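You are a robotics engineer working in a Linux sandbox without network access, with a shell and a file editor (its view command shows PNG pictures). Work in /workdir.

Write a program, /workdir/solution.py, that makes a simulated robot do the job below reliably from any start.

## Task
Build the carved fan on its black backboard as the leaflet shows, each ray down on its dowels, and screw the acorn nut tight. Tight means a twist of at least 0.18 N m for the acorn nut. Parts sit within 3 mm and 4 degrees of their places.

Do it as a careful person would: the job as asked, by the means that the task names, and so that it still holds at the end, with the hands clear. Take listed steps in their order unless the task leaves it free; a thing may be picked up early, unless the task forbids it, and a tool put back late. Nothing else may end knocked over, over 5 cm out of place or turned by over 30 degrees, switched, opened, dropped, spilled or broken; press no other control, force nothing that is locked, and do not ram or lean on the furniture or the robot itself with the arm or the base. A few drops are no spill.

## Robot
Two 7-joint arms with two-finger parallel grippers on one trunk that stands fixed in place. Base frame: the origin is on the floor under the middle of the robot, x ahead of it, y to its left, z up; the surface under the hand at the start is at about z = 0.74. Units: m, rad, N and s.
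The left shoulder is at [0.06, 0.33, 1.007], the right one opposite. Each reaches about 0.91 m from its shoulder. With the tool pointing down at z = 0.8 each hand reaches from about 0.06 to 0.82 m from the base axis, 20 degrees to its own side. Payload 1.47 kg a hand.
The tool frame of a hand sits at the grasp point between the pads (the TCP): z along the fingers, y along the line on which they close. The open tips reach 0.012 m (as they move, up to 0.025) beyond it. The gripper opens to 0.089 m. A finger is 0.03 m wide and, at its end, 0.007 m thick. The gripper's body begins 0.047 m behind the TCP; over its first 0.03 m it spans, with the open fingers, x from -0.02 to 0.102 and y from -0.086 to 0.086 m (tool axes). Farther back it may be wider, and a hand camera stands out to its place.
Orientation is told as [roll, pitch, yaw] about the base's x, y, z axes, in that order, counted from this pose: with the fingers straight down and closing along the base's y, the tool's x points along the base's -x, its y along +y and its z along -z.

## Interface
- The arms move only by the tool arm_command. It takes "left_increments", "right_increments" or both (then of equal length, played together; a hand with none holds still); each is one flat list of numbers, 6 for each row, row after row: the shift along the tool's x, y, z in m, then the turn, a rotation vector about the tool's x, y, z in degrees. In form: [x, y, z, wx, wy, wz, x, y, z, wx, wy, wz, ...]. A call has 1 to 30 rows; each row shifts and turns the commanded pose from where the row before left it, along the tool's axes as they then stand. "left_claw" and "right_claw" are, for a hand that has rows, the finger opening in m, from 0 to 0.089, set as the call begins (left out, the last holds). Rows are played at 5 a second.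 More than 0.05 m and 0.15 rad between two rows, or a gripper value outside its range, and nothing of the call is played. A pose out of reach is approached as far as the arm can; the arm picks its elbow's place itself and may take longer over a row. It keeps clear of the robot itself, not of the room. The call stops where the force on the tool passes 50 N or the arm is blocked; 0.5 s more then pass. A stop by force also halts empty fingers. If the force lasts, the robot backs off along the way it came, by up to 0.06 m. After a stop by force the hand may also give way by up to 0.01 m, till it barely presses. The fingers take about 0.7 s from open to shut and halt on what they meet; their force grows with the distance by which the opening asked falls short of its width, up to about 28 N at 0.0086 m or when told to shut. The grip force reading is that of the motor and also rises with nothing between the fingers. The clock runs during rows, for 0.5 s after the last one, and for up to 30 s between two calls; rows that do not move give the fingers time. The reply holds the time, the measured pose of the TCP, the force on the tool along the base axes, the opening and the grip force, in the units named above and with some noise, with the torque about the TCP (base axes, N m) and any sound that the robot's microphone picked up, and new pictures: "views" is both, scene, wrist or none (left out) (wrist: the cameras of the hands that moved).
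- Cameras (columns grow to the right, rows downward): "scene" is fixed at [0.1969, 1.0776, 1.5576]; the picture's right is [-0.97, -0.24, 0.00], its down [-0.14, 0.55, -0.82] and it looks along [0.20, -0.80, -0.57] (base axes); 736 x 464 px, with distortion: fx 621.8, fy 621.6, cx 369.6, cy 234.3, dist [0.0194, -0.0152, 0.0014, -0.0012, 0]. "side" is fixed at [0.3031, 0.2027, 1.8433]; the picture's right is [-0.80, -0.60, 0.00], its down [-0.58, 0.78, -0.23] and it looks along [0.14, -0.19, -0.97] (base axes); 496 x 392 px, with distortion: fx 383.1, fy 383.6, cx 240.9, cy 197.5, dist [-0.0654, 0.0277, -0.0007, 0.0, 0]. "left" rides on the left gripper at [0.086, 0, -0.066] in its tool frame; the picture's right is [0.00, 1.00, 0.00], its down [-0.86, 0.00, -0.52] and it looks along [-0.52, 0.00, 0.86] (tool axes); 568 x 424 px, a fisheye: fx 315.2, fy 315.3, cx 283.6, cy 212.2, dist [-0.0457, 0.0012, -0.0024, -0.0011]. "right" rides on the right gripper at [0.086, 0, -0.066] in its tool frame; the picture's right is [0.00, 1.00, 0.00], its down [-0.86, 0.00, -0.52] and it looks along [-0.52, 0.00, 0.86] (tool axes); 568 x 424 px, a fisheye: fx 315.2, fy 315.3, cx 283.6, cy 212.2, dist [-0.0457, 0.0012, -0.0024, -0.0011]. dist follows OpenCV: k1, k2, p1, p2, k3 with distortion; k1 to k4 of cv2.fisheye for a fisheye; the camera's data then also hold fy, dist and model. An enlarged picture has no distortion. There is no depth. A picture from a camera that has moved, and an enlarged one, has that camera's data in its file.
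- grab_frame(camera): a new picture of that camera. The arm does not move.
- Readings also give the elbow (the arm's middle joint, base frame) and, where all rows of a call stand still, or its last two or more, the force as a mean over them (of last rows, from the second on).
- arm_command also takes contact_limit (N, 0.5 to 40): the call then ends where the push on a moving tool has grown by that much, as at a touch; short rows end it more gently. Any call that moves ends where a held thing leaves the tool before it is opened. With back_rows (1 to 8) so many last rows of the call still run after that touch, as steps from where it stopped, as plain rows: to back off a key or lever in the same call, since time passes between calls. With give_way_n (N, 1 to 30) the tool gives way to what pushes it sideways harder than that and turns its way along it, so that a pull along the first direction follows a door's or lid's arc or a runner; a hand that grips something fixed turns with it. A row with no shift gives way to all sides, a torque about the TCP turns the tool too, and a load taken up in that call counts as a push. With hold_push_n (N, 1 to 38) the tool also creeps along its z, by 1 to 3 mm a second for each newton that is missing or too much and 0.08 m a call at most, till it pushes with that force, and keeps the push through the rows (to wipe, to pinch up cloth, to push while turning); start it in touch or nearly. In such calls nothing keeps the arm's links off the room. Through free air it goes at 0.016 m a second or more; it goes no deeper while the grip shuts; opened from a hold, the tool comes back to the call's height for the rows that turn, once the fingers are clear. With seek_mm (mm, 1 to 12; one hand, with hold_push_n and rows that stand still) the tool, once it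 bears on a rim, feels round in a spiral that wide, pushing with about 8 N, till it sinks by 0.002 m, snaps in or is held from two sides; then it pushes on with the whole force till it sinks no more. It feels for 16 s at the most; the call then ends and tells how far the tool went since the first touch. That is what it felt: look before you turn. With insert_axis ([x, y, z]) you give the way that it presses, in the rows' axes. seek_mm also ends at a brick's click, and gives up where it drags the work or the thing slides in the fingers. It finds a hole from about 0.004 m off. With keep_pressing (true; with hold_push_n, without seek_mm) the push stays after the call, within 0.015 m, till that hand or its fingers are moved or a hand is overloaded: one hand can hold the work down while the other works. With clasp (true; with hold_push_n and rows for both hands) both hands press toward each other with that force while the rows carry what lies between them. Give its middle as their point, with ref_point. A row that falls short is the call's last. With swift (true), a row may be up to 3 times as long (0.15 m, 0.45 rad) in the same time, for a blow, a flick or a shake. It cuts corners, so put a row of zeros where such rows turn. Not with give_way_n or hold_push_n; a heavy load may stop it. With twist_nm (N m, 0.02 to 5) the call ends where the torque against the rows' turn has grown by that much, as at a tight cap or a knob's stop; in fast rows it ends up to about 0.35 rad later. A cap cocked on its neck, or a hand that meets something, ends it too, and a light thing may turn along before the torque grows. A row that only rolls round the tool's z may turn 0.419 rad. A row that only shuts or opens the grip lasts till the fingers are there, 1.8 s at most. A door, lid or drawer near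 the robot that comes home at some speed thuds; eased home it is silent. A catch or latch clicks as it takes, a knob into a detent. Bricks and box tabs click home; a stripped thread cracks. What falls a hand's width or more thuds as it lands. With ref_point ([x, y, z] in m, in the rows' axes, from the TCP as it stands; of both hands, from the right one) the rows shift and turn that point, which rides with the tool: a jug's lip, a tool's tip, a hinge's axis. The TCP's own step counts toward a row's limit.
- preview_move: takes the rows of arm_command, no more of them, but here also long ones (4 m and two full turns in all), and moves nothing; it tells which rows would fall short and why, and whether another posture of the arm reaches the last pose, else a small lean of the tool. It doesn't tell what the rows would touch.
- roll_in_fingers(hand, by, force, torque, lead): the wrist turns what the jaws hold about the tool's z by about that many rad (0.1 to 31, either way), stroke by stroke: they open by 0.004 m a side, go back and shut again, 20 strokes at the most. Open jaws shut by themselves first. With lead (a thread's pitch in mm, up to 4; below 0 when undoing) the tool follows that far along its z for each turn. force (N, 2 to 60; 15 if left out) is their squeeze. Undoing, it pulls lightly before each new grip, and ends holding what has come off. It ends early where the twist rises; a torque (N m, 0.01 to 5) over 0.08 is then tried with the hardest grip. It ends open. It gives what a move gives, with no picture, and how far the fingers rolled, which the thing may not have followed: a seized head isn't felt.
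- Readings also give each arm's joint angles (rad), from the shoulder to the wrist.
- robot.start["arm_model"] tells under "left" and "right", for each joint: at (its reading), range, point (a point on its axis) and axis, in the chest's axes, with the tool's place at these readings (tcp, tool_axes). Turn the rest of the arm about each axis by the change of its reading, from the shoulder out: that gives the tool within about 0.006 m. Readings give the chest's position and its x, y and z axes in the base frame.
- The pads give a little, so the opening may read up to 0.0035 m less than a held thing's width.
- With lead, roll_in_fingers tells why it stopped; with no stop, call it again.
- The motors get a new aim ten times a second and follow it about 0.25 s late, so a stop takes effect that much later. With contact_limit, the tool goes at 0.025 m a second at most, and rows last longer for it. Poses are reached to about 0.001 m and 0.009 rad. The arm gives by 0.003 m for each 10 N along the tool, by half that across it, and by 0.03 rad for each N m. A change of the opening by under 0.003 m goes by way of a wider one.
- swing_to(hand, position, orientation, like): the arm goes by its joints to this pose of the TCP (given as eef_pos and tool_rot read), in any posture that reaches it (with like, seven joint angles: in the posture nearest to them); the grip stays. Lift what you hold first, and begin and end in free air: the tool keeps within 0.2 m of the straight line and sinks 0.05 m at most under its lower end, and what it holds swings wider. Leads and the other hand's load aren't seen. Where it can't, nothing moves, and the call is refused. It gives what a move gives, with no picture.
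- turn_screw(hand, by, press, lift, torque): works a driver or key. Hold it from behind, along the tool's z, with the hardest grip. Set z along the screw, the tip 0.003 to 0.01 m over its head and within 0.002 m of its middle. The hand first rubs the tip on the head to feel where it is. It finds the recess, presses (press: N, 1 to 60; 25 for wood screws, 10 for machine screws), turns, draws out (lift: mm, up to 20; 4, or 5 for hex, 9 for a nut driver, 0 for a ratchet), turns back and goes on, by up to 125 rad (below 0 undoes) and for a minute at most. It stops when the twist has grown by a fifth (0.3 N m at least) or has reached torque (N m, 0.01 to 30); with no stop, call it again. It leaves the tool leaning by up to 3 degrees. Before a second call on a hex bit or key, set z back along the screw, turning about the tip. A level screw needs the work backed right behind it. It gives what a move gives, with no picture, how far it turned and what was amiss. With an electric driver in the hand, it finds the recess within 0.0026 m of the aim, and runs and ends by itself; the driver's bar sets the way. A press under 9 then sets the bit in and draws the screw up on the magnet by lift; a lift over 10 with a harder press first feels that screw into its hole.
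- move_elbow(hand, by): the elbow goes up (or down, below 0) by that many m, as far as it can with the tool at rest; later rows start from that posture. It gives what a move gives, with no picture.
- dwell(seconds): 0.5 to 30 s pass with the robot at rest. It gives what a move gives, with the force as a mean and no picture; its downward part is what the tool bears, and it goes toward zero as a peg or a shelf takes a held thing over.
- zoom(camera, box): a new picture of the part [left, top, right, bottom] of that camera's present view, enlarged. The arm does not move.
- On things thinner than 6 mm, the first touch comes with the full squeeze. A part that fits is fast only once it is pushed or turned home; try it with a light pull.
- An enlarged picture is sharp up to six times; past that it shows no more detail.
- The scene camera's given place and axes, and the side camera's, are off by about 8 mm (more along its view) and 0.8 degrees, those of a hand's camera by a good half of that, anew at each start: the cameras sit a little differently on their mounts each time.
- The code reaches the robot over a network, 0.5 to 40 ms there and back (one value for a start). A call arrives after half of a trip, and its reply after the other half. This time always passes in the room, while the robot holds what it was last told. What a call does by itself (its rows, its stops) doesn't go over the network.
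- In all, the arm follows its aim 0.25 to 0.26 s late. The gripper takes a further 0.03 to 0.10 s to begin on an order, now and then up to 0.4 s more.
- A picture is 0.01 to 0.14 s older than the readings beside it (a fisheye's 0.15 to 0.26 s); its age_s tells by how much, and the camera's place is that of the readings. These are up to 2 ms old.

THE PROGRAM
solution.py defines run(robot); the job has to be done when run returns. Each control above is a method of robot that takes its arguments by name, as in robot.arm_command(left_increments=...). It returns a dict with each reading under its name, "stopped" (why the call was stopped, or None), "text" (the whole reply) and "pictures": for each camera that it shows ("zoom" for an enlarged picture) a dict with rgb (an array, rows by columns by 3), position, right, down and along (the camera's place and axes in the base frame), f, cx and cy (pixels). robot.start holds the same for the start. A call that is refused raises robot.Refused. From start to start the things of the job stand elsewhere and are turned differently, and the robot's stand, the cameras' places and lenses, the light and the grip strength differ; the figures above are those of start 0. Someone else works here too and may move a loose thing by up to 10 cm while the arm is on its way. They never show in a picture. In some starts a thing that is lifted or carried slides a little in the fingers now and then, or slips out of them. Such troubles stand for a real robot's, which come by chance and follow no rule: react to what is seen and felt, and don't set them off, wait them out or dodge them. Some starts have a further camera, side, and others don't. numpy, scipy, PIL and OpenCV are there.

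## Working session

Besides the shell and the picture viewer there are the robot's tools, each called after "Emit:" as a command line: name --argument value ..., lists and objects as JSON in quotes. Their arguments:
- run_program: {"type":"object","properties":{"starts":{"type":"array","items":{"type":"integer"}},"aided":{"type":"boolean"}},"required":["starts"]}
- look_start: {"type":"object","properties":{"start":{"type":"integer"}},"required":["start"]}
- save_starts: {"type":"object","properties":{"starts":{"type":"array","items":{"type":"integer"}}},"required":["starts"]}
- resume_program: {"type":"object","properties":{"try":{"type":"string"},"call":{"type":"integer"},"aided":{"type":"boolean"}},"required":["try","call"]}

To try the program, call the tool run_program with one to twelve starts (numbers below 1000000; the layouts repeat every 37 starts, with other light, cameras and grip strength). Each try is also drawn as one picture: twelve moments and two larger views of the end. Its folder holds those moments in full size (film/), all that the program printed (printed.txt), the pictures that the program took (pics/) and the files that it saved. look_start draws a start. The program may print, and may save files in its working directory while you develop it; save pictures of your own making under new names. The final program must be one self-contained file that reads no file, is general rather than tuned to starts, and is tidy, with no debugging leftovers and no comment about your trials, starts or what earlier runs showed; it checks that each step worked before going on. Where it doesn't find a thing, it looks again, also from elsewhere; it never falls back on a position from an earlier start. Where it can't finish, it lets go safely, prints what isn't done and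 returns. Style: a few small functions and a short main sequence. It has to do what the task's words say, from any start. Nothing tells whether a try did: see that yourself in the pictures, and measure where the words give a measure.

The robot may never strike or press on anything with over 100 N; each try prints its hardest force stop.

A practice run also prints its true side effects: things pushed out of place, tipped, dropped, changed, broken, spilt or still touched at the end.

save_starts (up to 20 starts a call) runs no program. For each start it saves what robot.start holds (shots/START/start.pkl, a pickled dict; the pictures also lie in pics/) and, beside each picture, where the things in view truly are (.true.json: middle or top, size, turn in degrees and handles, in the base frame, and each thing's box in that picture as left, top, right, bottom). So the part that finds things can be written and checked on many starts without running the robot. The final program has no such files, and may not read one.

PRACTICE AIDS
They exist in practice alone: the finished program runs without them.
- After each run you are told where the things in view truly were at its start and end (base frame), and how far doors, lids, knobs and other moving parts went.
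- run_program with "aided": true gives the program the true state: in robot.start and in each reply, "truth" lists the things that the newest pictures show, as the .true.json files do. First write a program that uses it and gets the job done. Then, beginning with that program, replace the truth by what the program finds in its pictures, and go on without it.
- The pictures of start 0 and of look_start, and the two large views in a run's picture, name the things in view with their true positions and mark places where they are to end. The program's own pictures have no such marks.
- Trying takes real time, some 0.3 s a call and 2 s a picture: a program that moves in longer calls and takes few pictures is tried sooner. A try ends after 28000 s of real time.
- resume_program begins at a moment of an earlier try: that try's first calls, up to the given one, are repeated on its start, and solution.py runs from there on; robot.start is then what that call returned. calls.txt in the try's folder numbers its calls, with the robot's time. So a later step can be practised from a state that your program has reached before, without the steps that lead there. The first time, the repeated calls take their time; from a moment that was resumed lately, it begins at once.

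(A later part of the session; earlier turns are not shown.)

```bash
cd /workdir; ls; ls runs | tail -20; cat src/f_act.py; cat dbg.py
```

```text
__pycache__
base.py
cal5.pkl
dbg.py
env.sh
g1.py
g2.py
g3.py
g4.py
g5.py
g6.py
mk.sh
off.py
pics
runs
shots
solution.py
src
start0
t_board.py
t_cal.py
t_det.py
t_part.py
t_plan.py
t_x.py
tab.py
tab2.py
v
vis0.py
x_survey.py
002_start1
004_start0
005_start0
006_start0
007_start10
007_start11
007_start2
007_start24
007_start3
007_start30
007_start34
007_start36
007_start7
007_start9
008_start0
008_start8
008_start9
# ---------------------------------------------------------------- taking and placing

def choose(bench, slot):
    """The part for a place and the move that takes it, with a thought for the twin place."""
    parts = sorted((part for part in bench.parts if part.kind is slot.kind), key=lambda part: -part.merit)
    twins = [other for other in bench.slots if other.kind is slot.kind and not other.filled and other is not slot]
    parts, slots = parts[:len(twins) + 1], [slot, *twins][:len(parts)]
    moves = [[plan_move(bench, part, place, bench.ready) for part in parts] for place in slots]
    best = linear_sum_assignment([[move.cost if move else 99 for move in row] for row in moves])[1][0]
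    if moves[0][best] is None:
        raise Trouble(f"the {slot.kind.name} lies where the hands cannot take it")
    return parts[best], moves[0][best]


def take(bench, slot, attempt):
    """Look closely at a part and grip it. Returns the move that was made, or None."""
    part, move = choose(bench, slot)
    arm, kind, bench.last_seen = move.arm, slot.kind, part.place
    log("take", kind.name, slot.angle, arm.side, part.place * 1000, "cost %.1f" % move.cost, "STAGE" * (move.drop is not None))  #D
    bench.watch(arm, part.place, 0.2, arm.stance(move.pick)[1], attempt % 3 * 15 * DEG)
    above = arm.look()
    bench.note(above, part.place)
    part = next((other for other in bench.parts if other.kind is kind and overlap(other, part)), None)
    move = part and plan_move(bench, part, slot, [arm])
    if not move or arm.travel(lifted(move.pick, 0.05), opening=move.opening + 0.02):
        log("  not there / no move", part is None)  #D
        return None
    fit = best_posture(part, [above, arm.zoom(part.body)], 1.9)
    log("  fit %.2f %.2f" % (fit.outline, fit.holes), apply(fit.pose, kind.centre) * 1000, "tilt %.0f" % (np.arccos(fit.pose[2, 2]) / DEG))  #D
    if fit.merit < 1.5:
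        return None
    part.pose = fit.pose
    if kind is NUT and part.pose[2, 2] > np.cos(13 * DEG):
        part.pose = shift(*part.place - NUT.centre)
    move = plan_move(bench, part, slot, [arm])
    if not move or not reach_down(arm, move):
        return None
    arm.squeeze(0)
    log("  grip %.1f" % (arm.opening * 1000), "pitch %.0f" % (np.arcsin(inverse(move.held)[2, 0]) / DEG), "flip" * int(move.held[0, 0] < -0.1), "cost %.1f open %.0f" % (move.cost, move.opening * 1000), "STAGE" * (move.drop is not None))  #D
    if not arm.holds(kind):
        arm.squeeze(move.opening)
        return None
    bench.parts.remove(part)
    return move


def reach_down(arm, move):
    """Lower the open fingers round a part, gently. Tells whether they got deep enough."""
    over = lifted(move.pick, 0.025)
    if gap(arm.aim, lifted(move.pick, 0.05)) > 0.025 and arm.travel(lifted(move.pick, 0.05)):
        return False
    arm.glide([over], 0.015, opening=move.opening)
    touched = arm.glide([lifted(move.pick, 0.012), move.pick], 0.004, contact_limit=5)
    height = arm.pose[2, 3] - move.pick[2, 3]
    log("  down", (arm.pose[:3, 3] - move.pick[:3, 3]) * 1000, "touched" * bool(touched))  #D
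    if touched and height < 6 * MM:
        arm.play([lifted(arm.aim, 1.5 * MM)])
    return height < 6 * MM


def let_go(arm):
    arm.squeeze(min(arm.opening + RELEASE, OPEN))


def put_down(bench, arm, kind, held, drop):
    """Lay the held part on the table, to be taken anew."""
    if not arm.travel(lifted(drop, 0.03)) or arm.holds(kind):
        arm.glide([lifted(drop, -0.01)], 0.003, contact_limit=3)
    part = Part(kind, arm.pose @ held, 2.0)
    log("  put down", part.place * 1000, arm.opening)  #D
    arm.squeeze(kind.width + 0.016)
    bench.parts.append(part)


def fit_board(bench, view, hidden_by=(), spans=(6, 4, 3, 2, 1, 0.6)):
    return fit_pose(board_edges(bench.slots), [view], bench.board, BOARD_CENTRE, (4, 4, 2, 0.2, 0.2, 2), spans, hidden_by)


def hover_pose(bench, slot, held):
    """The tool's pose that holds a part over its place, clear of all that stands on the board."""
    goal = bench.board @ slot.pose @ inverse(held)
    return lifted(goal, STUD_TOP - slot.kind.level + (0.02 if slot.kind is NUT else 0.008))


def sight(bench, arm, slot, held):
    """Measure the held part and the board in one picture. Returns the part's pose in the hand, or None."""
    kind = slot.kind
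    view = arm.zoom(np.vstack([apply(arm.pose @ held, kind.solid), apply(bench.board @ slot.pose, kind.solid),
                               apply(bench.board, BOSS)]))
    middle = np.array([0, 0, 0.018])
    fits = [fit_pose(part_edges(kind, held), [view], arm.pose, middle, (5, 1.5, 3, 1.5, 6, 4), spans)
            for spans in ((4, 2.5, 1.5, 1, 0.6), (12, 8, 5, 4, 2.5, 1.5, 1, 0.6))]
    part = max(fits, key=lambda fit: fit.merit)
    board = fit_board(bench, view, [apply(part.pose @ held, kind.solid)])
    log("  sight part %.2f %.2f" % (part.outline, part.holes), part.change * ([1000] * 3 + [1 / DEG] * 3), "board %.2f %d" % (board.outline, board.count), board.change * ([1000] * 3 + [1 / DEG] * 3))  #D
    if not (part.good and board.good):
        return None
    bench.board = board.pose
    return inverse(arm.pose) @ part.pose @ held


def aim_error(arm, goal, points):
    """How far some points that ride with the tool are, sideways, from where a tool pose has them."""
    return norm((apply(arm.pose, points) - apply(goal, points))[:, :2]).max()


def line_up(bench, arm, slot, held, goal):
    """Bring the holes exactly over their dowels' tips. Tells whether the way there was free."""
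    tips = STUD_TOP if slot.kind in (HUB, NUT) else max(body[:, 2].max() for body in slot.pegs())
    over = lifted(goal, tips - slot.kind.level + 3 * MM)
    holes = apply(held, slot.kind.holes if len(slot.kind.holes) else np.zeros((1, 3)))
    if arm.glide([lifted(goal, arm.pose[2, 3] - goal[2, 3]), over], 0.004, contact_limit=4):
        return False
    for _ in range(4):
        log("   aim %.2f" % (1000 * aim_error(arm, over, holes)), (arm.pose[:3, 3] - over[:3, 3]) * 1000, rotation_vector(arm.pose @ inverse(over)) / DEG)  #D
        if aim_error(arm, over, holes) < 0.5 * MM:
            break
        arm.glide([over], 0.001)
    return True


def seat(bench, arm, slot, held):
    """Set the held part onto its dowels. Tells whether it went down; if not, it is still held or lost."""
    for attempt in range(5):
        arm.travel(hover_pose(bench, slot, held)) if attempt == 0 else arm.glide([hover_pose(bench, slot, held)], 0.01)
        if not arm.holds(slot.kind):
            return False
        measured = sight(bench, arm, slot, held)
        if measured is None:
            continue
        held = measured
        goal = bench.board @ slot.pose @ inverse(held)
        if not line_up(bench, arm, slot, held, goal):
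            log("  blocked over", (arm.pose[:3, 3] - goal[:3, 3]) * 1000)  #D
            continue
        arm.play(line(arm.aim, lifted(arm.aim, goal[2, 3] - arm.pose[2, 3] - 2 * MM), 0.002), contact_limit=5)
        height = arm.pose[2, 3] - goal[2, 3]
        log("  inserted", (arm.pose[:3, 3] - goal[:3, 3]) * 1000, rotation_vector(arm.pose @ inverse(goal)) / DEG, arm.reading[f"{arm.side}_wrist_force"], arm.reading[f"{arm.side}_wrist_torque"])  #D
        if height < 2 * MM or slot.kind is NUT:
            return True
    return False


def inspect(bench, arm, slot):
    """Where the part that was just let go lies, in its place's frame; None if it isn't there."""
    arm.glide([lifted(arm.aim, 0.055)], 0.015)
    part = Part(slot.kind, bench.board @ slot.pose)
    view = arm.zoom(np.vstack([part.body, apply(bench.board, BOSS)]))
    fit = fit_part(part, [view], (2, 2, 4, 3, 3, 2), (4, 2.5, 1.5, 1, 0.6))
    board = fit_board(bench, view, [apply(fit.pose, slot.kind.solid)])
    off = inverse(board.pose @ slot.pose) @ fit.pose
    log("  inspect %.2f %.2f board %.2f" % (fit.outline, fit.holes, board.outline), (apply(off, slot.kind.holes) - slot.kind.holes).ravel() * 1000, rotation_vector(off) / DEG)  #D
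    if not (fit.good and board.good):
        return None
    bench.board = board.pose
    return off


def fill(bench, slot):
    """Fetch a part and set it into its place, as often as it takes."""
    for attempt in range(8):
        if not any(part.kind is slot.kind for part in bench.parts):
            bench.search(slot.kind, bench.last_seen)
        move = take(bench, slot, attempt)
        if move is None:
            continue
        arm = move.arm
        if move.drop is not None:
            put_down(bench, arm, slot.kind, move.held, move.drop)
        elif not seat(bench, arm, slot, move.held):
            raise Trouble("seat failed")
        elif slot.kind is NUT:
            raise Trouble("nut is on the stud")
        else:
            let_go(arm)
            inspect(bench, arm, slot)
            slot.filled = True
            return
    raise Trouble(f"the {slot.kind.name} could not be set in its place")


def run(robot):
    bench = Bench(robot)
    BENCH.append(bench)  #D
    try:
        bench.survey()
        log("survey: missing", [kind.name for kind in bench.missing()], len(bench.parts))  #D
        for slot in bench.slots:
            fill(bench, slot)
    except Trouble as trouble:
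        print(f"Not done: {trouble}.")


# ---- development wrapper
import pickle as _pickle, time as _time, traceback as _tb
np.set_printoptions(precision=1,suppress=True,linewidth=220)
BENCH=[]; _LOG=[]
def log(*a):
    _LOG.append('#%d '%(len(REC.calls)-1)+' '.join('%.3f'%x if isinstance(x,float) else str(x) for x in a))
class _Rec:
    def __init__(s, robot):
        s._r=robot; s.start=robot.start; s.Refused=robot.Refused; s.calls=[('start',{},s._slim(robot.start))]; s.states={}
    def _slim(s,r):
        d=dict(r)
        if d.get('pictures'):
            d['pictures']={c:dict(p,rgb=cv2.imencode('.png',p['rgb'])[1]) if c not in('scene','side') else {k:v for k,v in p.items() if k!='rgb'} for c,p in d['pictures'].items()}
        return d
    def __getattr__(s,n):
        def f(**k):
            if BENCH and BENCH[0].board is not None:
                b=BENCH[0]; s.states[len(s.calls)]=dict(board=b.board.copy(),filled=[x.filled for x in b.slots],parts=[(p.kind.name,p.pose.copy(),p.merit) for p in b.parts],mounts=[a.mount for a in b.arms],stated=[a.stated_mount for a in b.arms],ready=[a.side for a in b.ready])
            try: r=getattr(s._r,n)(**k)
            except s.Refused as e:
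                s.calls.append((n,k,{'refused':str(e)})); log('REFUSED',n,e); raise
            s.calls.append((n,k,s._slim(r)))
            if n not in('zoom','grab_frame','arm_command'): log(' *',n,k,r.get('stopped'),{a:b for a,b in r.items() if not a.startswith(('left','right','chest','text','pictures','truth','stopped'))})
            elif r.get('stopped') and 'by as much as was asked' not in r['stopped']: log(' * STOP',r['stopped'])
            for a in r:
                if 'sound' in a or 'heard' in a or 'micro' in a: log(' * SOUND',a,r[a])
            return r
        return f
_run=run
def run(robot):
    global REC
    REC=_Rec(robot); t0=_time.time(); c0=_time.process_time()
    try: _run(REC)
    except Exception: print(_tb.format_exc()[-900:]); log(_tb.format_exc())
    finally:
        _pickle.dump(REC.calls,open('calls.pkl','wb')); _pickle.dump(REC.states,open('states.pkl','wb'))
        if BENCH: _pickle.dump(([a.mount for a in BENCH[0].arms],BENCH[0].board,BENCH[0].plain,BENCH[0].seen_on_table),open('cal.pkl','wb'))
        open('log.txt','w').write('\n'.join(_LOG)+'\n'); print('real %.0f cpu %.0f'%(_time.time()-t0,_time.process_time()-c0))
```

```bash
cd /workdir; for s in 8 0 9; do echo == $s; cat runs/008_start$s/log.txt; done
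```

```text
== 8
#9 calibrated right 4 [-5.2 -1.9 -1.8  0.3  9.8  6.9  3.5  7.4  1.3  3.5] 0.764 1775
#18 calibrated left 4 [ 3.5 -2.1  4.8 -6.   0.7 16.2  0.2 -1.6 -1.4 -8.5] 0.833 1968
#37 survey: missing [] 15
#37 take shortest walnut ray 78 left [634.  177.2 755.9] cost 0.1 
#42   fit 0.97 1.00 [633.7 177.3 755.8] tilt 2
#44   down [-0.2 -0.3 -0.9] 
#45   grip 28.4 pitch -0  cost 0.1 open 40 
#47   sight part 1.00 1.00 [-2.6 -0.2  2.2 -0.4 -0.8  0.2] board 0.86 74 [-1.   0.4 -0.4 -0.  -0.1  0. ]
#48    aim 1.22 [-0.2 -1.2  1.3] [-0.  -0.2 -0.1]
#49    aim 0.80 [0.4 0.1 1.1] [-0.  -0.2  0.4]
#50    aim 0.94 [-0.2  0.9 -0.8] [-0.3  0.2 -0.1]
#51    aim 0.70 [-0.2 -0.7  0.1] [ 0.4  0.2 -0.1]
#53   inserted [ 0.9  0.7 11.3] [-0.  -0.1 -0.1] [-0.5, 0.0, 0.4] [0.02, 0.0, -0.02]
#55   sight part 0.98 1.00 [ 0.2 -0.1  0.3 -0.3 -0.1 -0. ] board 0.88 74 [ 0.6 -0.6  0.4 -0.  -0.1 -0. ]
#56    aim 1.51 [-1.2  0.3 -0.6] [-0.   0.3 -0.1]
#57    aim 0.16 [ 0.1  0.1 -0.1] [-0.1 -0.4 -0.1]
#58   inserted [ 0.3 -0.1 10.7] [-0.1 -0.3 -0.1] [-0.2, -0.3, 0.6] [-0.01, 0.01, 0.03]
#60   sight part 0.98 1.00 [ 0.2 -0.  -0.1 -0.1 -0.  -0. ] board 0.90 79 [ 0.3  0.3  1.  -0.  -0.   0. ]
#61    aim 1.67 [-1.1 -1.  -0.6] [-0.   0.2 -0.2]
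#62    aim 1.58 [-0.2  1.6  0.3] [-0.   0.1  0.4]
#63    aim 1.15 [ 1.2 -0.1 -0.7] [-0.   0.1 -0.2]
#64    aim 1.05 [-0.1 -1.   0.4] [-0.   0.2 -0.1]
#66   inserted [-0.3  0.4  9.9] [ 0.3 -0.2  0.4] [-1.0, 0.2, 0.1] [-0.02, 0.02, -0.03]
#68   sight part 0.98 1.00 [ 0.1 -0.   0.2 -0.4  0.  -0.1] board 0.88 75 [-0.3 -0.1 -0.6  0.   0.   0. ]
#69    aim 0.09 [ 0. -0. -0.] [ 0.1 -0.2 -0.1]
#70   inserted [ 0.   0.6 10.3] [ 0.1 -0.2 -0.1] [0.0, 0.1, 0.4] [-0.02, -0.02, 0.01]
#72   sight part 0.98 1.00 [-0.3  0.2 -0.  -0.3 -0.1  0.1] board 0.93 76 [-0.  -0.4  0.5 -0.  -0.  -0. ]
#73    aim 0.44 [-0.3 -0.1 -0.9] [-0.   0.3  0.3]
#74   inserted [ 0.4 -1.1  7.5] [-0.1  0.4  0.3] [-1.8, -2.0, 0.1] [-0.01, 0.03, 0.05]
== 0
#9 calibrated left 4 [-3.8  3.9  1.9 -4.2  5.8 10.9  7.8 -1.5  0.1  1.5] 0.791 1854
#18 calibrated right 4 [ -4.7   0.1   8.7   0.8 -15.4  10.9   0.6  -0.9   0.7 -16.3] 0.836 1950
#37 survey: missing [] 15
#37 take shortest walnut ray 78 left [583.6 317.3 754.3] cost 0.0 
#41   fit 0.97 1.00 [582.5 317.6 754.6] tilt 1
#43   down [-0.2 -0.7 -0.2] 
#44   grip 28.5 pitch -0  cost 0.0 open 40 
#46   sight part 0.98 1.00 [-1.5 -0.5  1.4 -0.4 -0.7 -0.2] board 0.86 81 [-0.6  0.3 -1.1  0.  -0.   0.9]
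#47    aim 0.15 [-0.1  0.2  0.1] [-0.4 -0.1  0. ]
#48   inserted [ 0.  -0.7 -0.5] [-0.6 -0.1  0.1] [-0.5, -2.5, 0.3] [-0.12, 0.02, 0.04]
#51   inspect 0.96 1.00 board 0.86 [ 0.8 -0.3  1.2  0.8 -0.2  0.7] [-0.1  0.5  0.1]
#51 take shortest walnut ray -78 left [584.3 227.8 754.9] cost 0.0 
#55   fit 0.98 1.00 [582.9 227.5 754.8] tilt 1
#57   down [ 0.  -1.3 -0.7] 
#58   grip 28.4 pitch -0  cost 0.0 open 40 
#60   sight part 1.00 0.74 [-2.5 -0.3  0.4  0.1  1.8  0. ] board 0.72 69 [ 1.1  0.7 -0.6 -0.1 -0.1 -0.8]
#61    aim 0.93 [0.3 1.1 0. ] [-0.9 -0.4  0.3]
#62    aim 1.77 [ 0.7  1.7 -0.3] [-0.3 -0.2  0.3]
#63    aim 1.85 [ 0.1  1.9 -0.1] [-0.1  0.3  0.3]
#64    aim 3.18 [ 2.4  2.2 -0.5] [-0.1  0.1  0.3]
#66   inserted [ 2.3  1.9 12.3] [-0.  -0.1  0.7] [0.3, 0.4, 0.7] [0.01, 0.02, -0.01]
#68   sight part 0.95 1.00 [-0.5  0.4  1.  -0.2 -0.7 -0. ] board 0.72 52 [-2.3 -0.4  1.2  0.   0.   0.9]
#70   sight part 0.95 1.00 [-0.7 -0.1  1.1 -0.1 -0.7  0.1] board 0.71 71 [ 0.1  0.3  0.8 -0.1 -0.1  0.1]
#72   sight part 0.97 1.00 [-0.3 -0.   1.3  0.1 -0.6  0. ] board 0.70 70 [-0.1 -0.1  0.6  0.  -0.1  0. ]
#74   sight part 0.93 1.00 [-0.3 -0.   1.3  0.1 -0.6  0. ] board 0.73 72 [-0.1 -0.   0.5  0.  -0.  -0. ]
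== 9
#10 calibrated right 4 [ 0.9 -2.7 11.6  8.4  5.7 -5.7  9.1 -2.8 -1.2  9.4] 0.819 1871
#19 calibrated left 4 [-1.   2.6 -0.3  5.6  6.6  0.7 -1.5 -0.2  1.5  2.1] 0.821 1923
#38 survey: missing [] 15
#38 take shortest walnut ray 78 left [730.6 190.4 749.3] cost 1.2 
#43   fit 0.89 0.70 [733.2 188.5 753.5] tilt 8
#45   down [0.8 1.7 7.3] touched
#45 take shortest walnut ray 78 left [733.2 188.5 753.5] cost 0.5 
#49   fit 0.87 0.82 [731.  189.2 751.5] tilt 6
#51   down [-1.4 -1.9  4.9] 
#52   grip 29.2 pitch 15  cost 0.4 open 40 
#53  * STOP stopped in row 11 (left hand): the held thing left the tool; the commanded pose is now the measured one
```

```bash
cd /workdir; wc src/*; cat src/a_geometry.py src/c_arm.py
```

```text
  174   857  6242 src/a_geometry.py
  271  1672 13636 src/b_vision.py
  112   674  5288 src/b_vision2.py
  165  1055  8534 src/c_arm.py
  140   795  6912 src/d_bench.py
  133   985  7284 src/e_plan.py
  191  1164  9264 src/f_act.py
 1186  7202 57160 total
"""Build the carved fan: thirteen rays on their dowels, the hub, then the acorn nut.

The hand cameras find everything by fitting the outlines of the known shapes to their pictures.
Poses are 4 x 4 matrices in metres. The frames of the board, the rays and the hub have their
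origin at the fan's pivot, z up from the face that they meet on and x along the (middle) ray.
"""
import itertools
from collections import Counter
from dataclasses import dataclass, replace

import cv2
import numpy as np
from scipy.optimize import linear_sum_assignment
from scipy.spatial.transform import Rotation

MM = 0.001
DEG = np.pi / 180
TABLE = 0.74


class Trouble(Exception):
    """A step that could not be done."""


# ---------------------------------------------------------------- geometry

def shift(x=0.0, y=0.0, z=0.0):
    pose = np.eye(4)
    pose[:3, 3] = x, y, z
    return pose


def turn(x=0.0, y=0.0, z=0.0):
    pose = np.eye(4)
    pose[:3, :3] = cv2.Rodrigues(np.array([x, y, z], float))[0]
    return pose


def inverse(pose):
    return np.linalg.inv(pose)


def apply(pose, points):
    return np.asarray(points) @ pose[:3, :3].T + pose[:3, 3]


def rotation_vector(pose):
    return Rotation.from_matrix(pose[:3, :3]).as_rotvec()


def heading(vector):
    return np.arctan2(vector[1], vector[0])


def norm(vectors):
    return np.linalg.norm(vectors, axis=-1)


def lifted(pose, height):
    return shift(z=height) @ pose


def nudged(pose, change, centre):
    """The pose, shifted and turned along its own axes about one of its points."""
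    return pose @ shift(*(centre + change[:3])) @ turn(*change[3:6]) @ shift(*-centre)


def ring(radius, z, x=0.0, y=0.0, corners=24):
    angle = np.arange(corners) * 2 * np.pi / corners
    return np.c_[x + radius * np.cos(angle), y + radius * np.sin(angle), np.full(corners, z)]


def slab(outline, bottom, top, bevel):
    """The corners of a convex plate with bevelled edges; outline(inset) gives its plan."""
    layers = [(bevel, bottom), (0, bottom + bevel), (0, top - bevel), (bevel, top)]
    return np.vstack([np.insert(outline(inset), 2, z, axis=1) for inset, z in layers])


def half_round(length, half_width, back):
    def outline(inset):
        angle = np.linspace(-90, 90, 49) * DEG
        arc = np.c_[(length - inset) * np.cos(angle), (half_width - inset) * np.sin(angle)]
        return np.vstack([arc, [[inset - back, half_width - inset], [inset - back, inset - half_width]]])
    return outline


def petal(end, half_width, slope):
    def outline(inset):
        angle = np.linspace(-90, 90, 17) * DEG
        half, root = half_width - inset, 36 + inset
        arc = np.c_[end - half_width + half * np.cos(angle), half * np.sin(angle)]
        side = np.array([[half_width / slope, half], [root, root * slope - inset]])
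        return np.vstack([arc, side, side[::-1] * [1, -1]])
    return outline


def peg(x, y, top, length):
    return np.vstack([ring(1.8, top, x, y), ring(2.9, top - 1.3, x, y), ring(2.9, top - length, x, y)])


# ---------------------------------------------------------------- the kit (sizes in mm)

@dataclass(eq=False)
class Kind:
    name: str
    solid: np.ndarray            # corners of its convex body
    holes: np.ndarray            # middles of the holes' upper rims
    grips: np.ndarray            # where along x the fingers may take it, the best place first
    width: float                 # between the fingers there
    level: float = 0.0           # of its underside above the board, once in place

    def __post_init__(self):
        self.solid, self.grips = self.solid * MM, np.array(self.grips) * MM
        self.holes = np.reshape(self.holes, (-1, 3)) * MM
        self.width, self.level = self.width * MM, self.level * MM
        self.centre = (self.solid.min(0) + self.solid.max(0)) / 2
        self.height = self.solid[:, 2].max()


def lower_ray(name, end):
    grips = [x for x in (126, 134, 118, 142, 150) if x < end - 12]
    return Kind(name, slab(petal(end, 14, 0.1228), 0, 14, 1.2), [[70, 0, 13.6], [end - 22, 0, 13]], grips, 28)


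def upper_ray(name, end):
    grips = [x for x in (117, 124, 110, 132, 140) if x < end - 11]
    return Kind(name, slab(petal(end, 17, 0.1484), 0, 14, 1.2), [[64, 0, 13.6], [end / 2 + 26, 0, 13]], grips, 34, 14)


SHORTEST, SHORT = lower_ray("shortest walnut ray", 150), lower_ray("short walnut ray", 164)
LONG, LONGEST = lower_ray("long walnut ray", 178), lower_ray("longest walnut ray", 192)
SHORT_LIME, LONG_LIME = upper_ray("short lime ray", 136), upper_ray("long lime ray", 164)
CHERRY = upper_ray("middle cherry ray", 150)
HUB = Kind("hub", slab(half_round(48.7, 48.7, 5), 0, 13, 1.2),
           [[6, -23, 13], [6, 23, 13], [20, 0, 13]], [21.85], 53.7, 28)
NUT_PROFILE = [(12.8, 0), (13.8, 11), (13.8, 17.5), (12.3, 22), (8.4, 27.3), (1.5, 32.5)]
NUT = Kind("acorn nut", np.vstack([ring(*level) for level in NUT_PROFILE]), [], [0], 27.6, 41)
PLATES = [SHORTEST, SHORT, LONG, LONGEST, SHORT_LIME, CHERRY, LONG_LIME, HUB]
HOLE_RADIUS = 3.4 * MM
STUD, STUD_TOP = 20 * MM, 49.3 * MM
BOARD_THICKNESS = 18 * MM
BOARD_PLATE = slab(half_round(203, 158, 20), -18, 0, 1.5) * MM
BOARD_CENTRE = np.array([80, 0, 0]) * MM
BOSS = slab(half_round(32, 32, 5), 0, 28, 0.8) * MM


@dataclass(eq=False)
class Slot:
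    kind: Kind
    angle: float = 0.0
    filled: bool = False

    def __post_init__(self):
        self.pose = turn(z=self.angle * DEG) @ shift(STUD * (self.kind is NUT), 0, self.kind.level)

    def pegs(self):
        """The dowels that stand in this place, as convex bodies in the board's frame."""
        if self.kind is NUT:
            return [peg(STUD / MM, 0, STUD_TOP / MM, 7) * MM]
        tops = (10.2, 10.2) if self.kind is HUB else (10.2, 12.7)
        return [apply(self.pose, peg(*hole[:2] / MM, top, 7) * MM) for hole, top in zip(self.kind.holes, tops)]


def leaflet():
    """The places to fill, step by step."""
    def mirrored(*pairs):
        return [Slot(kind, side * angle) for kind, angle in pairs for side in (1, -1)]
    return [mirrored((SHORTEST, 78), (SHORT, 52)),
            mirrored((LONG, 26)) + [Slot(LONGEST)],
            mirrored((SHORT_LIME, 65), (CHERRY, 39), (LONG_LIME, 13)),
            [Slot(HUB)],
            [Slot(NUT)]]


# ---------------------------------------------------------------- the arms

FINGERS_DOWN = turn(y=np.pi)
WRIST_REACH = 0.636              # from the shoulder to the wrist, with the elbow still a little bent
CARRY_HEIGHT = TABLE + 0.12
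OPEN = 0.089


class Arm:
    """One arm with its gripper and camera. It keeps track of the pose that it was last told."""

    def __init__(self, robot, side):
        self.robot, self.side, self.reading = robot, side, robot.start
        self.outward = 1 if side == "left" else -1
        chest = np.eye(4)
        chest[:3, :3], chest[:3, 3] = np.transpose(robot.start["chest axes"]), robot.start["chest position"]
        self.shoulder = apply(chest, robot.start["arm_model"][side]["point"][1])
        self.aim = self.pose
        self.lens = robot.start["pictures"][side]
        self.mount = self.stated_mount = inverse(self.pose) @ camera_pose(self.lens)

    @property
    def pose(self):
        pose = shift(*self.reading[f"{self.side}_eef_pos"])
        pose[:3, :3] = Rotation.from_euler("xyz", self.reading[f"{self.side}_tool_rot"]).as_matrix()
        return pose @ FINGERS_DOWN

    @property
    def opening(self):
        return self.reading[f"{self.side}_width"]

    def posed(self, point, lean, swivel):
        """A tool pose. It leans (outward, leftward) and swivels as seen from the shoulder;
        at a swivel of pi the camera is on the far side, at 0 the last joint meets its stop."""
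        bearing = turn(z=heading(point - self.shoulder))
        return shift(*point) @ bearing @ turn(lean[1], -lean[0], 0) @ turn(z=swivel) @ FINGERS_DOWN

    def stance(self, pose):
        """The lean and the swivel of a tool pose."""
        local = turn(z=-heading(pose[:3, 3] - self.shoulder)) @ pose
        lean = local[:2, 2] / np.sinc(np.arccos(np.clip(-local[2, 2], -1, 1)) / np.pi)
        upright = turn(-lean[1], lean[0], 0) @ local
        return lean, heading(-upright[:2, 0]) % (2 * np.pi)

    def strain(self, poses):
        """A cost for each tool pose, which grows toward the arm's limits and is infinite beyond them."""
        ahead, along, reach = poses[..., :3, 0], poses[..., :3, 2], poses[..., :3, 3] - self.shoulder
        flange = reach - 0.247 * along
        stretch = np.hypot((flange * along).sum(-1), norm(np.cross(flange, along)) - 0.076)
        facing = ahead[..., :2] + along[..., :2] * ahead[..., 2:] / (1.0001 - along[..., 2:])
        distance = norm(reach[..., :2])
        twist = np.arccos(np.clip((facing * reach[..., :2]).sum(-1) / distance, -1, 1)) / DEG
        cost = np.maximum(stretch - 0.61, 0) * 40 + np.maximum(twist - 100, 0) / 40
        return np.where((stretch < WRIST_REACH) & (twist < 145) & (distance > 0.22), cost, np.inf)

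    def play(self, path, opening=None, **options):
        """Run through tool poses, one a row. Tells why the call stopped, if it did."""
        for first in range(0, len(path), 30):
            poses = [self.aim] + path[first:first + 30]
            steps = [inverse(a) @ b for a, b in zip(poses, poses[1:])]
            rows = np.concatenate([np.r_[step[:3, 3], rotation_vector(step) / DEG] for step in steps])
            options[f"{self.side}_increments"] = rows.tolist()
            if opening is not None:
                options[f"{self.side}_claw"] = float(opening)
            self.reading = self.robot.arm_command(**options)
            self.aim = self.pose if self.reading["stopped"] else poses[-1]
            if self.reading["stopped"]:
                return self.reading["stopped"]
        return None

    def glide(self, goals, step, **options):
        """Go in straight lines from where the tool really is, by so many metres a row."""
        self.aim = self.pose
        ends = [self.aim, *goals]
        return self.play([pose for a, b in zip(ends, ends[1:]) for pose in line(a, b, step, b is goals[-1])], **options)

    def rise(self):
        self.play(line(self.aim, raised(self.aim), 0.02) if self.aim[2, 3] < CARRY_HEIGHT - MM else [])

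    def travel(self, goal, **options):
        """Go up, across and down, turning the hand the way round that its last joint allows."""
        lean, swivel = self.stance(self.aim)
        joint = np.pi + self.outward * self.reading[f"{self.side}_joint angles"][6]
        swivel += 2 * np.pi * np.round((joint - swivel) / (2 * np.pi))
        first = np.r_[raised(self.aim)[:3, 3], lean, swivel]
        last = np.r_[raised(goal)[:3, 3], *self.stance(goal)]

        def at(share):
            state = first + share * (last - first)
            return self.posed(state[:3], state[3:5], state[5])

        probes = [at(share) for share in np.linspace(0, 1, 21)]
        rows = 20 * max(norm(rotation_vector(inverse(a) @ b)) for a, b in zip(probes, probes[1:])) / 0.14
        rows = max(rows, norm(last[:3] - first[:3]) / 0.045)
        path = line(self.aim, at(0), 0.02) + [at(share) for share in shares(rows, True)]
        stopped = self.play(path + line(at(1), goal, 0.015, True), **options)
        if not stopped and gap(self.pose, goal) > 8 * MM:
            log("short of", self.side, goal[:3, 3], self.pose[:3, 3], gap(self.pose, goal), self.reading[f"{self.side}_joint angles"])  #D
            self.aim = self.pose
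            return "the arm fell short"
        return stopped

    def squeeze(self, opening):
        self.play([self.aim], opening)

    def holds(self, kind):
        return abs(self.opening - kind.width) < 4 * MM

    def look(self):
        return View(self.robot.grab_frame(camera=self.side)["pictures"][self.side], self)

    def zoom(self, points):
        """An enlarged picture round some points of the room."""
        seen = apply(inverse(self.pose @ self.mount), points)
        off_axis = np.arctan2(norm(seen[:, :2]), seen[:, 2])
        pixels = seen[:, :2] * (self.lens["f"] * off_axis / (norm(seen[:, :2]) + 1e-9))[:, None]
        limit = np.array(self.lens["rgb"].shape[1::-1]) * [0.36, 0.45]
        low, high = np.clip(pixels.min(0) - 12, -limit, limit - 60), np.clip(pixels.max(0) + 12, 60 - limit, limit)
        box = np.r_[low, high] + [self.lens["cx"], self.lens["cy"]] * 2
        return View(self.robot.zoom(camera=self.side, box=box.round().tolist())["pictures"]["zoom"], self)

    def viewpoint(self, target, distance, swivel=np.pi, slant=0.0):
        """The easiest tool pose from which the camera sees a point clear of the fingers,
        at about this swivel and this slant from straight above; None if there is none."""
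        sight = self.mount[:3, :3] @ [0, -np.sin(12 * DEG), np.cos(12 * DEG)]
        options = []
        for change, outward, aside in itertools.product((0, -30, 30, -60, 60), range(-20, 51, 10), (-15, 0, 15)):
            pose = self.posed(target, np.array([outward, aside]) * DEG, swivel + change * DEG)
            pose = pose @ shift(*-(self.mount[:3, 3] + distance * sight))
            seen_at = np.arccos(-pose[2, :3] @ sight)
            if pose[2, 3] > CARRY_HEIGHT - 0.01:
                cost = abs(seen_at - slant) / DEG / 10 + abs(change) / 30 + np.hypot(outward, aside) / 60
                options.append((cost + self.strain(pose), pose))
        cost, pose = min(options, key=lambda option: option[0], default=(np.inf, None))
        return pose if cost < np.inf else None

    def park(self):
        """Wait on the arm's own side, well above the work."""
        point = self.shoulder + [0.31, 0.13 * self.outward, 0.0]
        if norm(self.aim[:3, 3] - point) > 0.02:
            self.travel(self.posed(point, (0, 0), np.clip(self.stance(self.aim)[1], 120 * DEG, 240 * DEG)))


def shares(rows, ease):
    """How much of a way is done after each row; eased, the last rows grow short."""
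    rows = max(1, int(np.ceil(rows)))
    return [row / rows for row in range(1, rows)] + [1 - rest / rows for rest in (0.4, 0.1) if ease] + [1.0]


def line(first, last, step, ease=False):
    """The poses on the straight way between two, at most so many metres apart."""
    way, rotation = last[:3, 3] - first[:3, 3], rotation_vector(inverse(first) @ last)
    rows = max(norm(way) / step, norm(rotation) / min(0.14, 10 * step))
    return [shift(*way * share) @ first @ turn(*rotation * share) for share in shares(rows, ease) if rows > 1e-3]


def raised(pose):
    return lifted(pose, max(CARRY_HEIGHT - pose[2, 3], 0))


def gap(first, last):
    """How far two poses are apart; a turn counts as the way that it makes at 5 cm."""
    return norm(first[:3, 3] - last[:3, 3]) + 0.05 * norm(rotation_vector(inverse(first) @ last))
```

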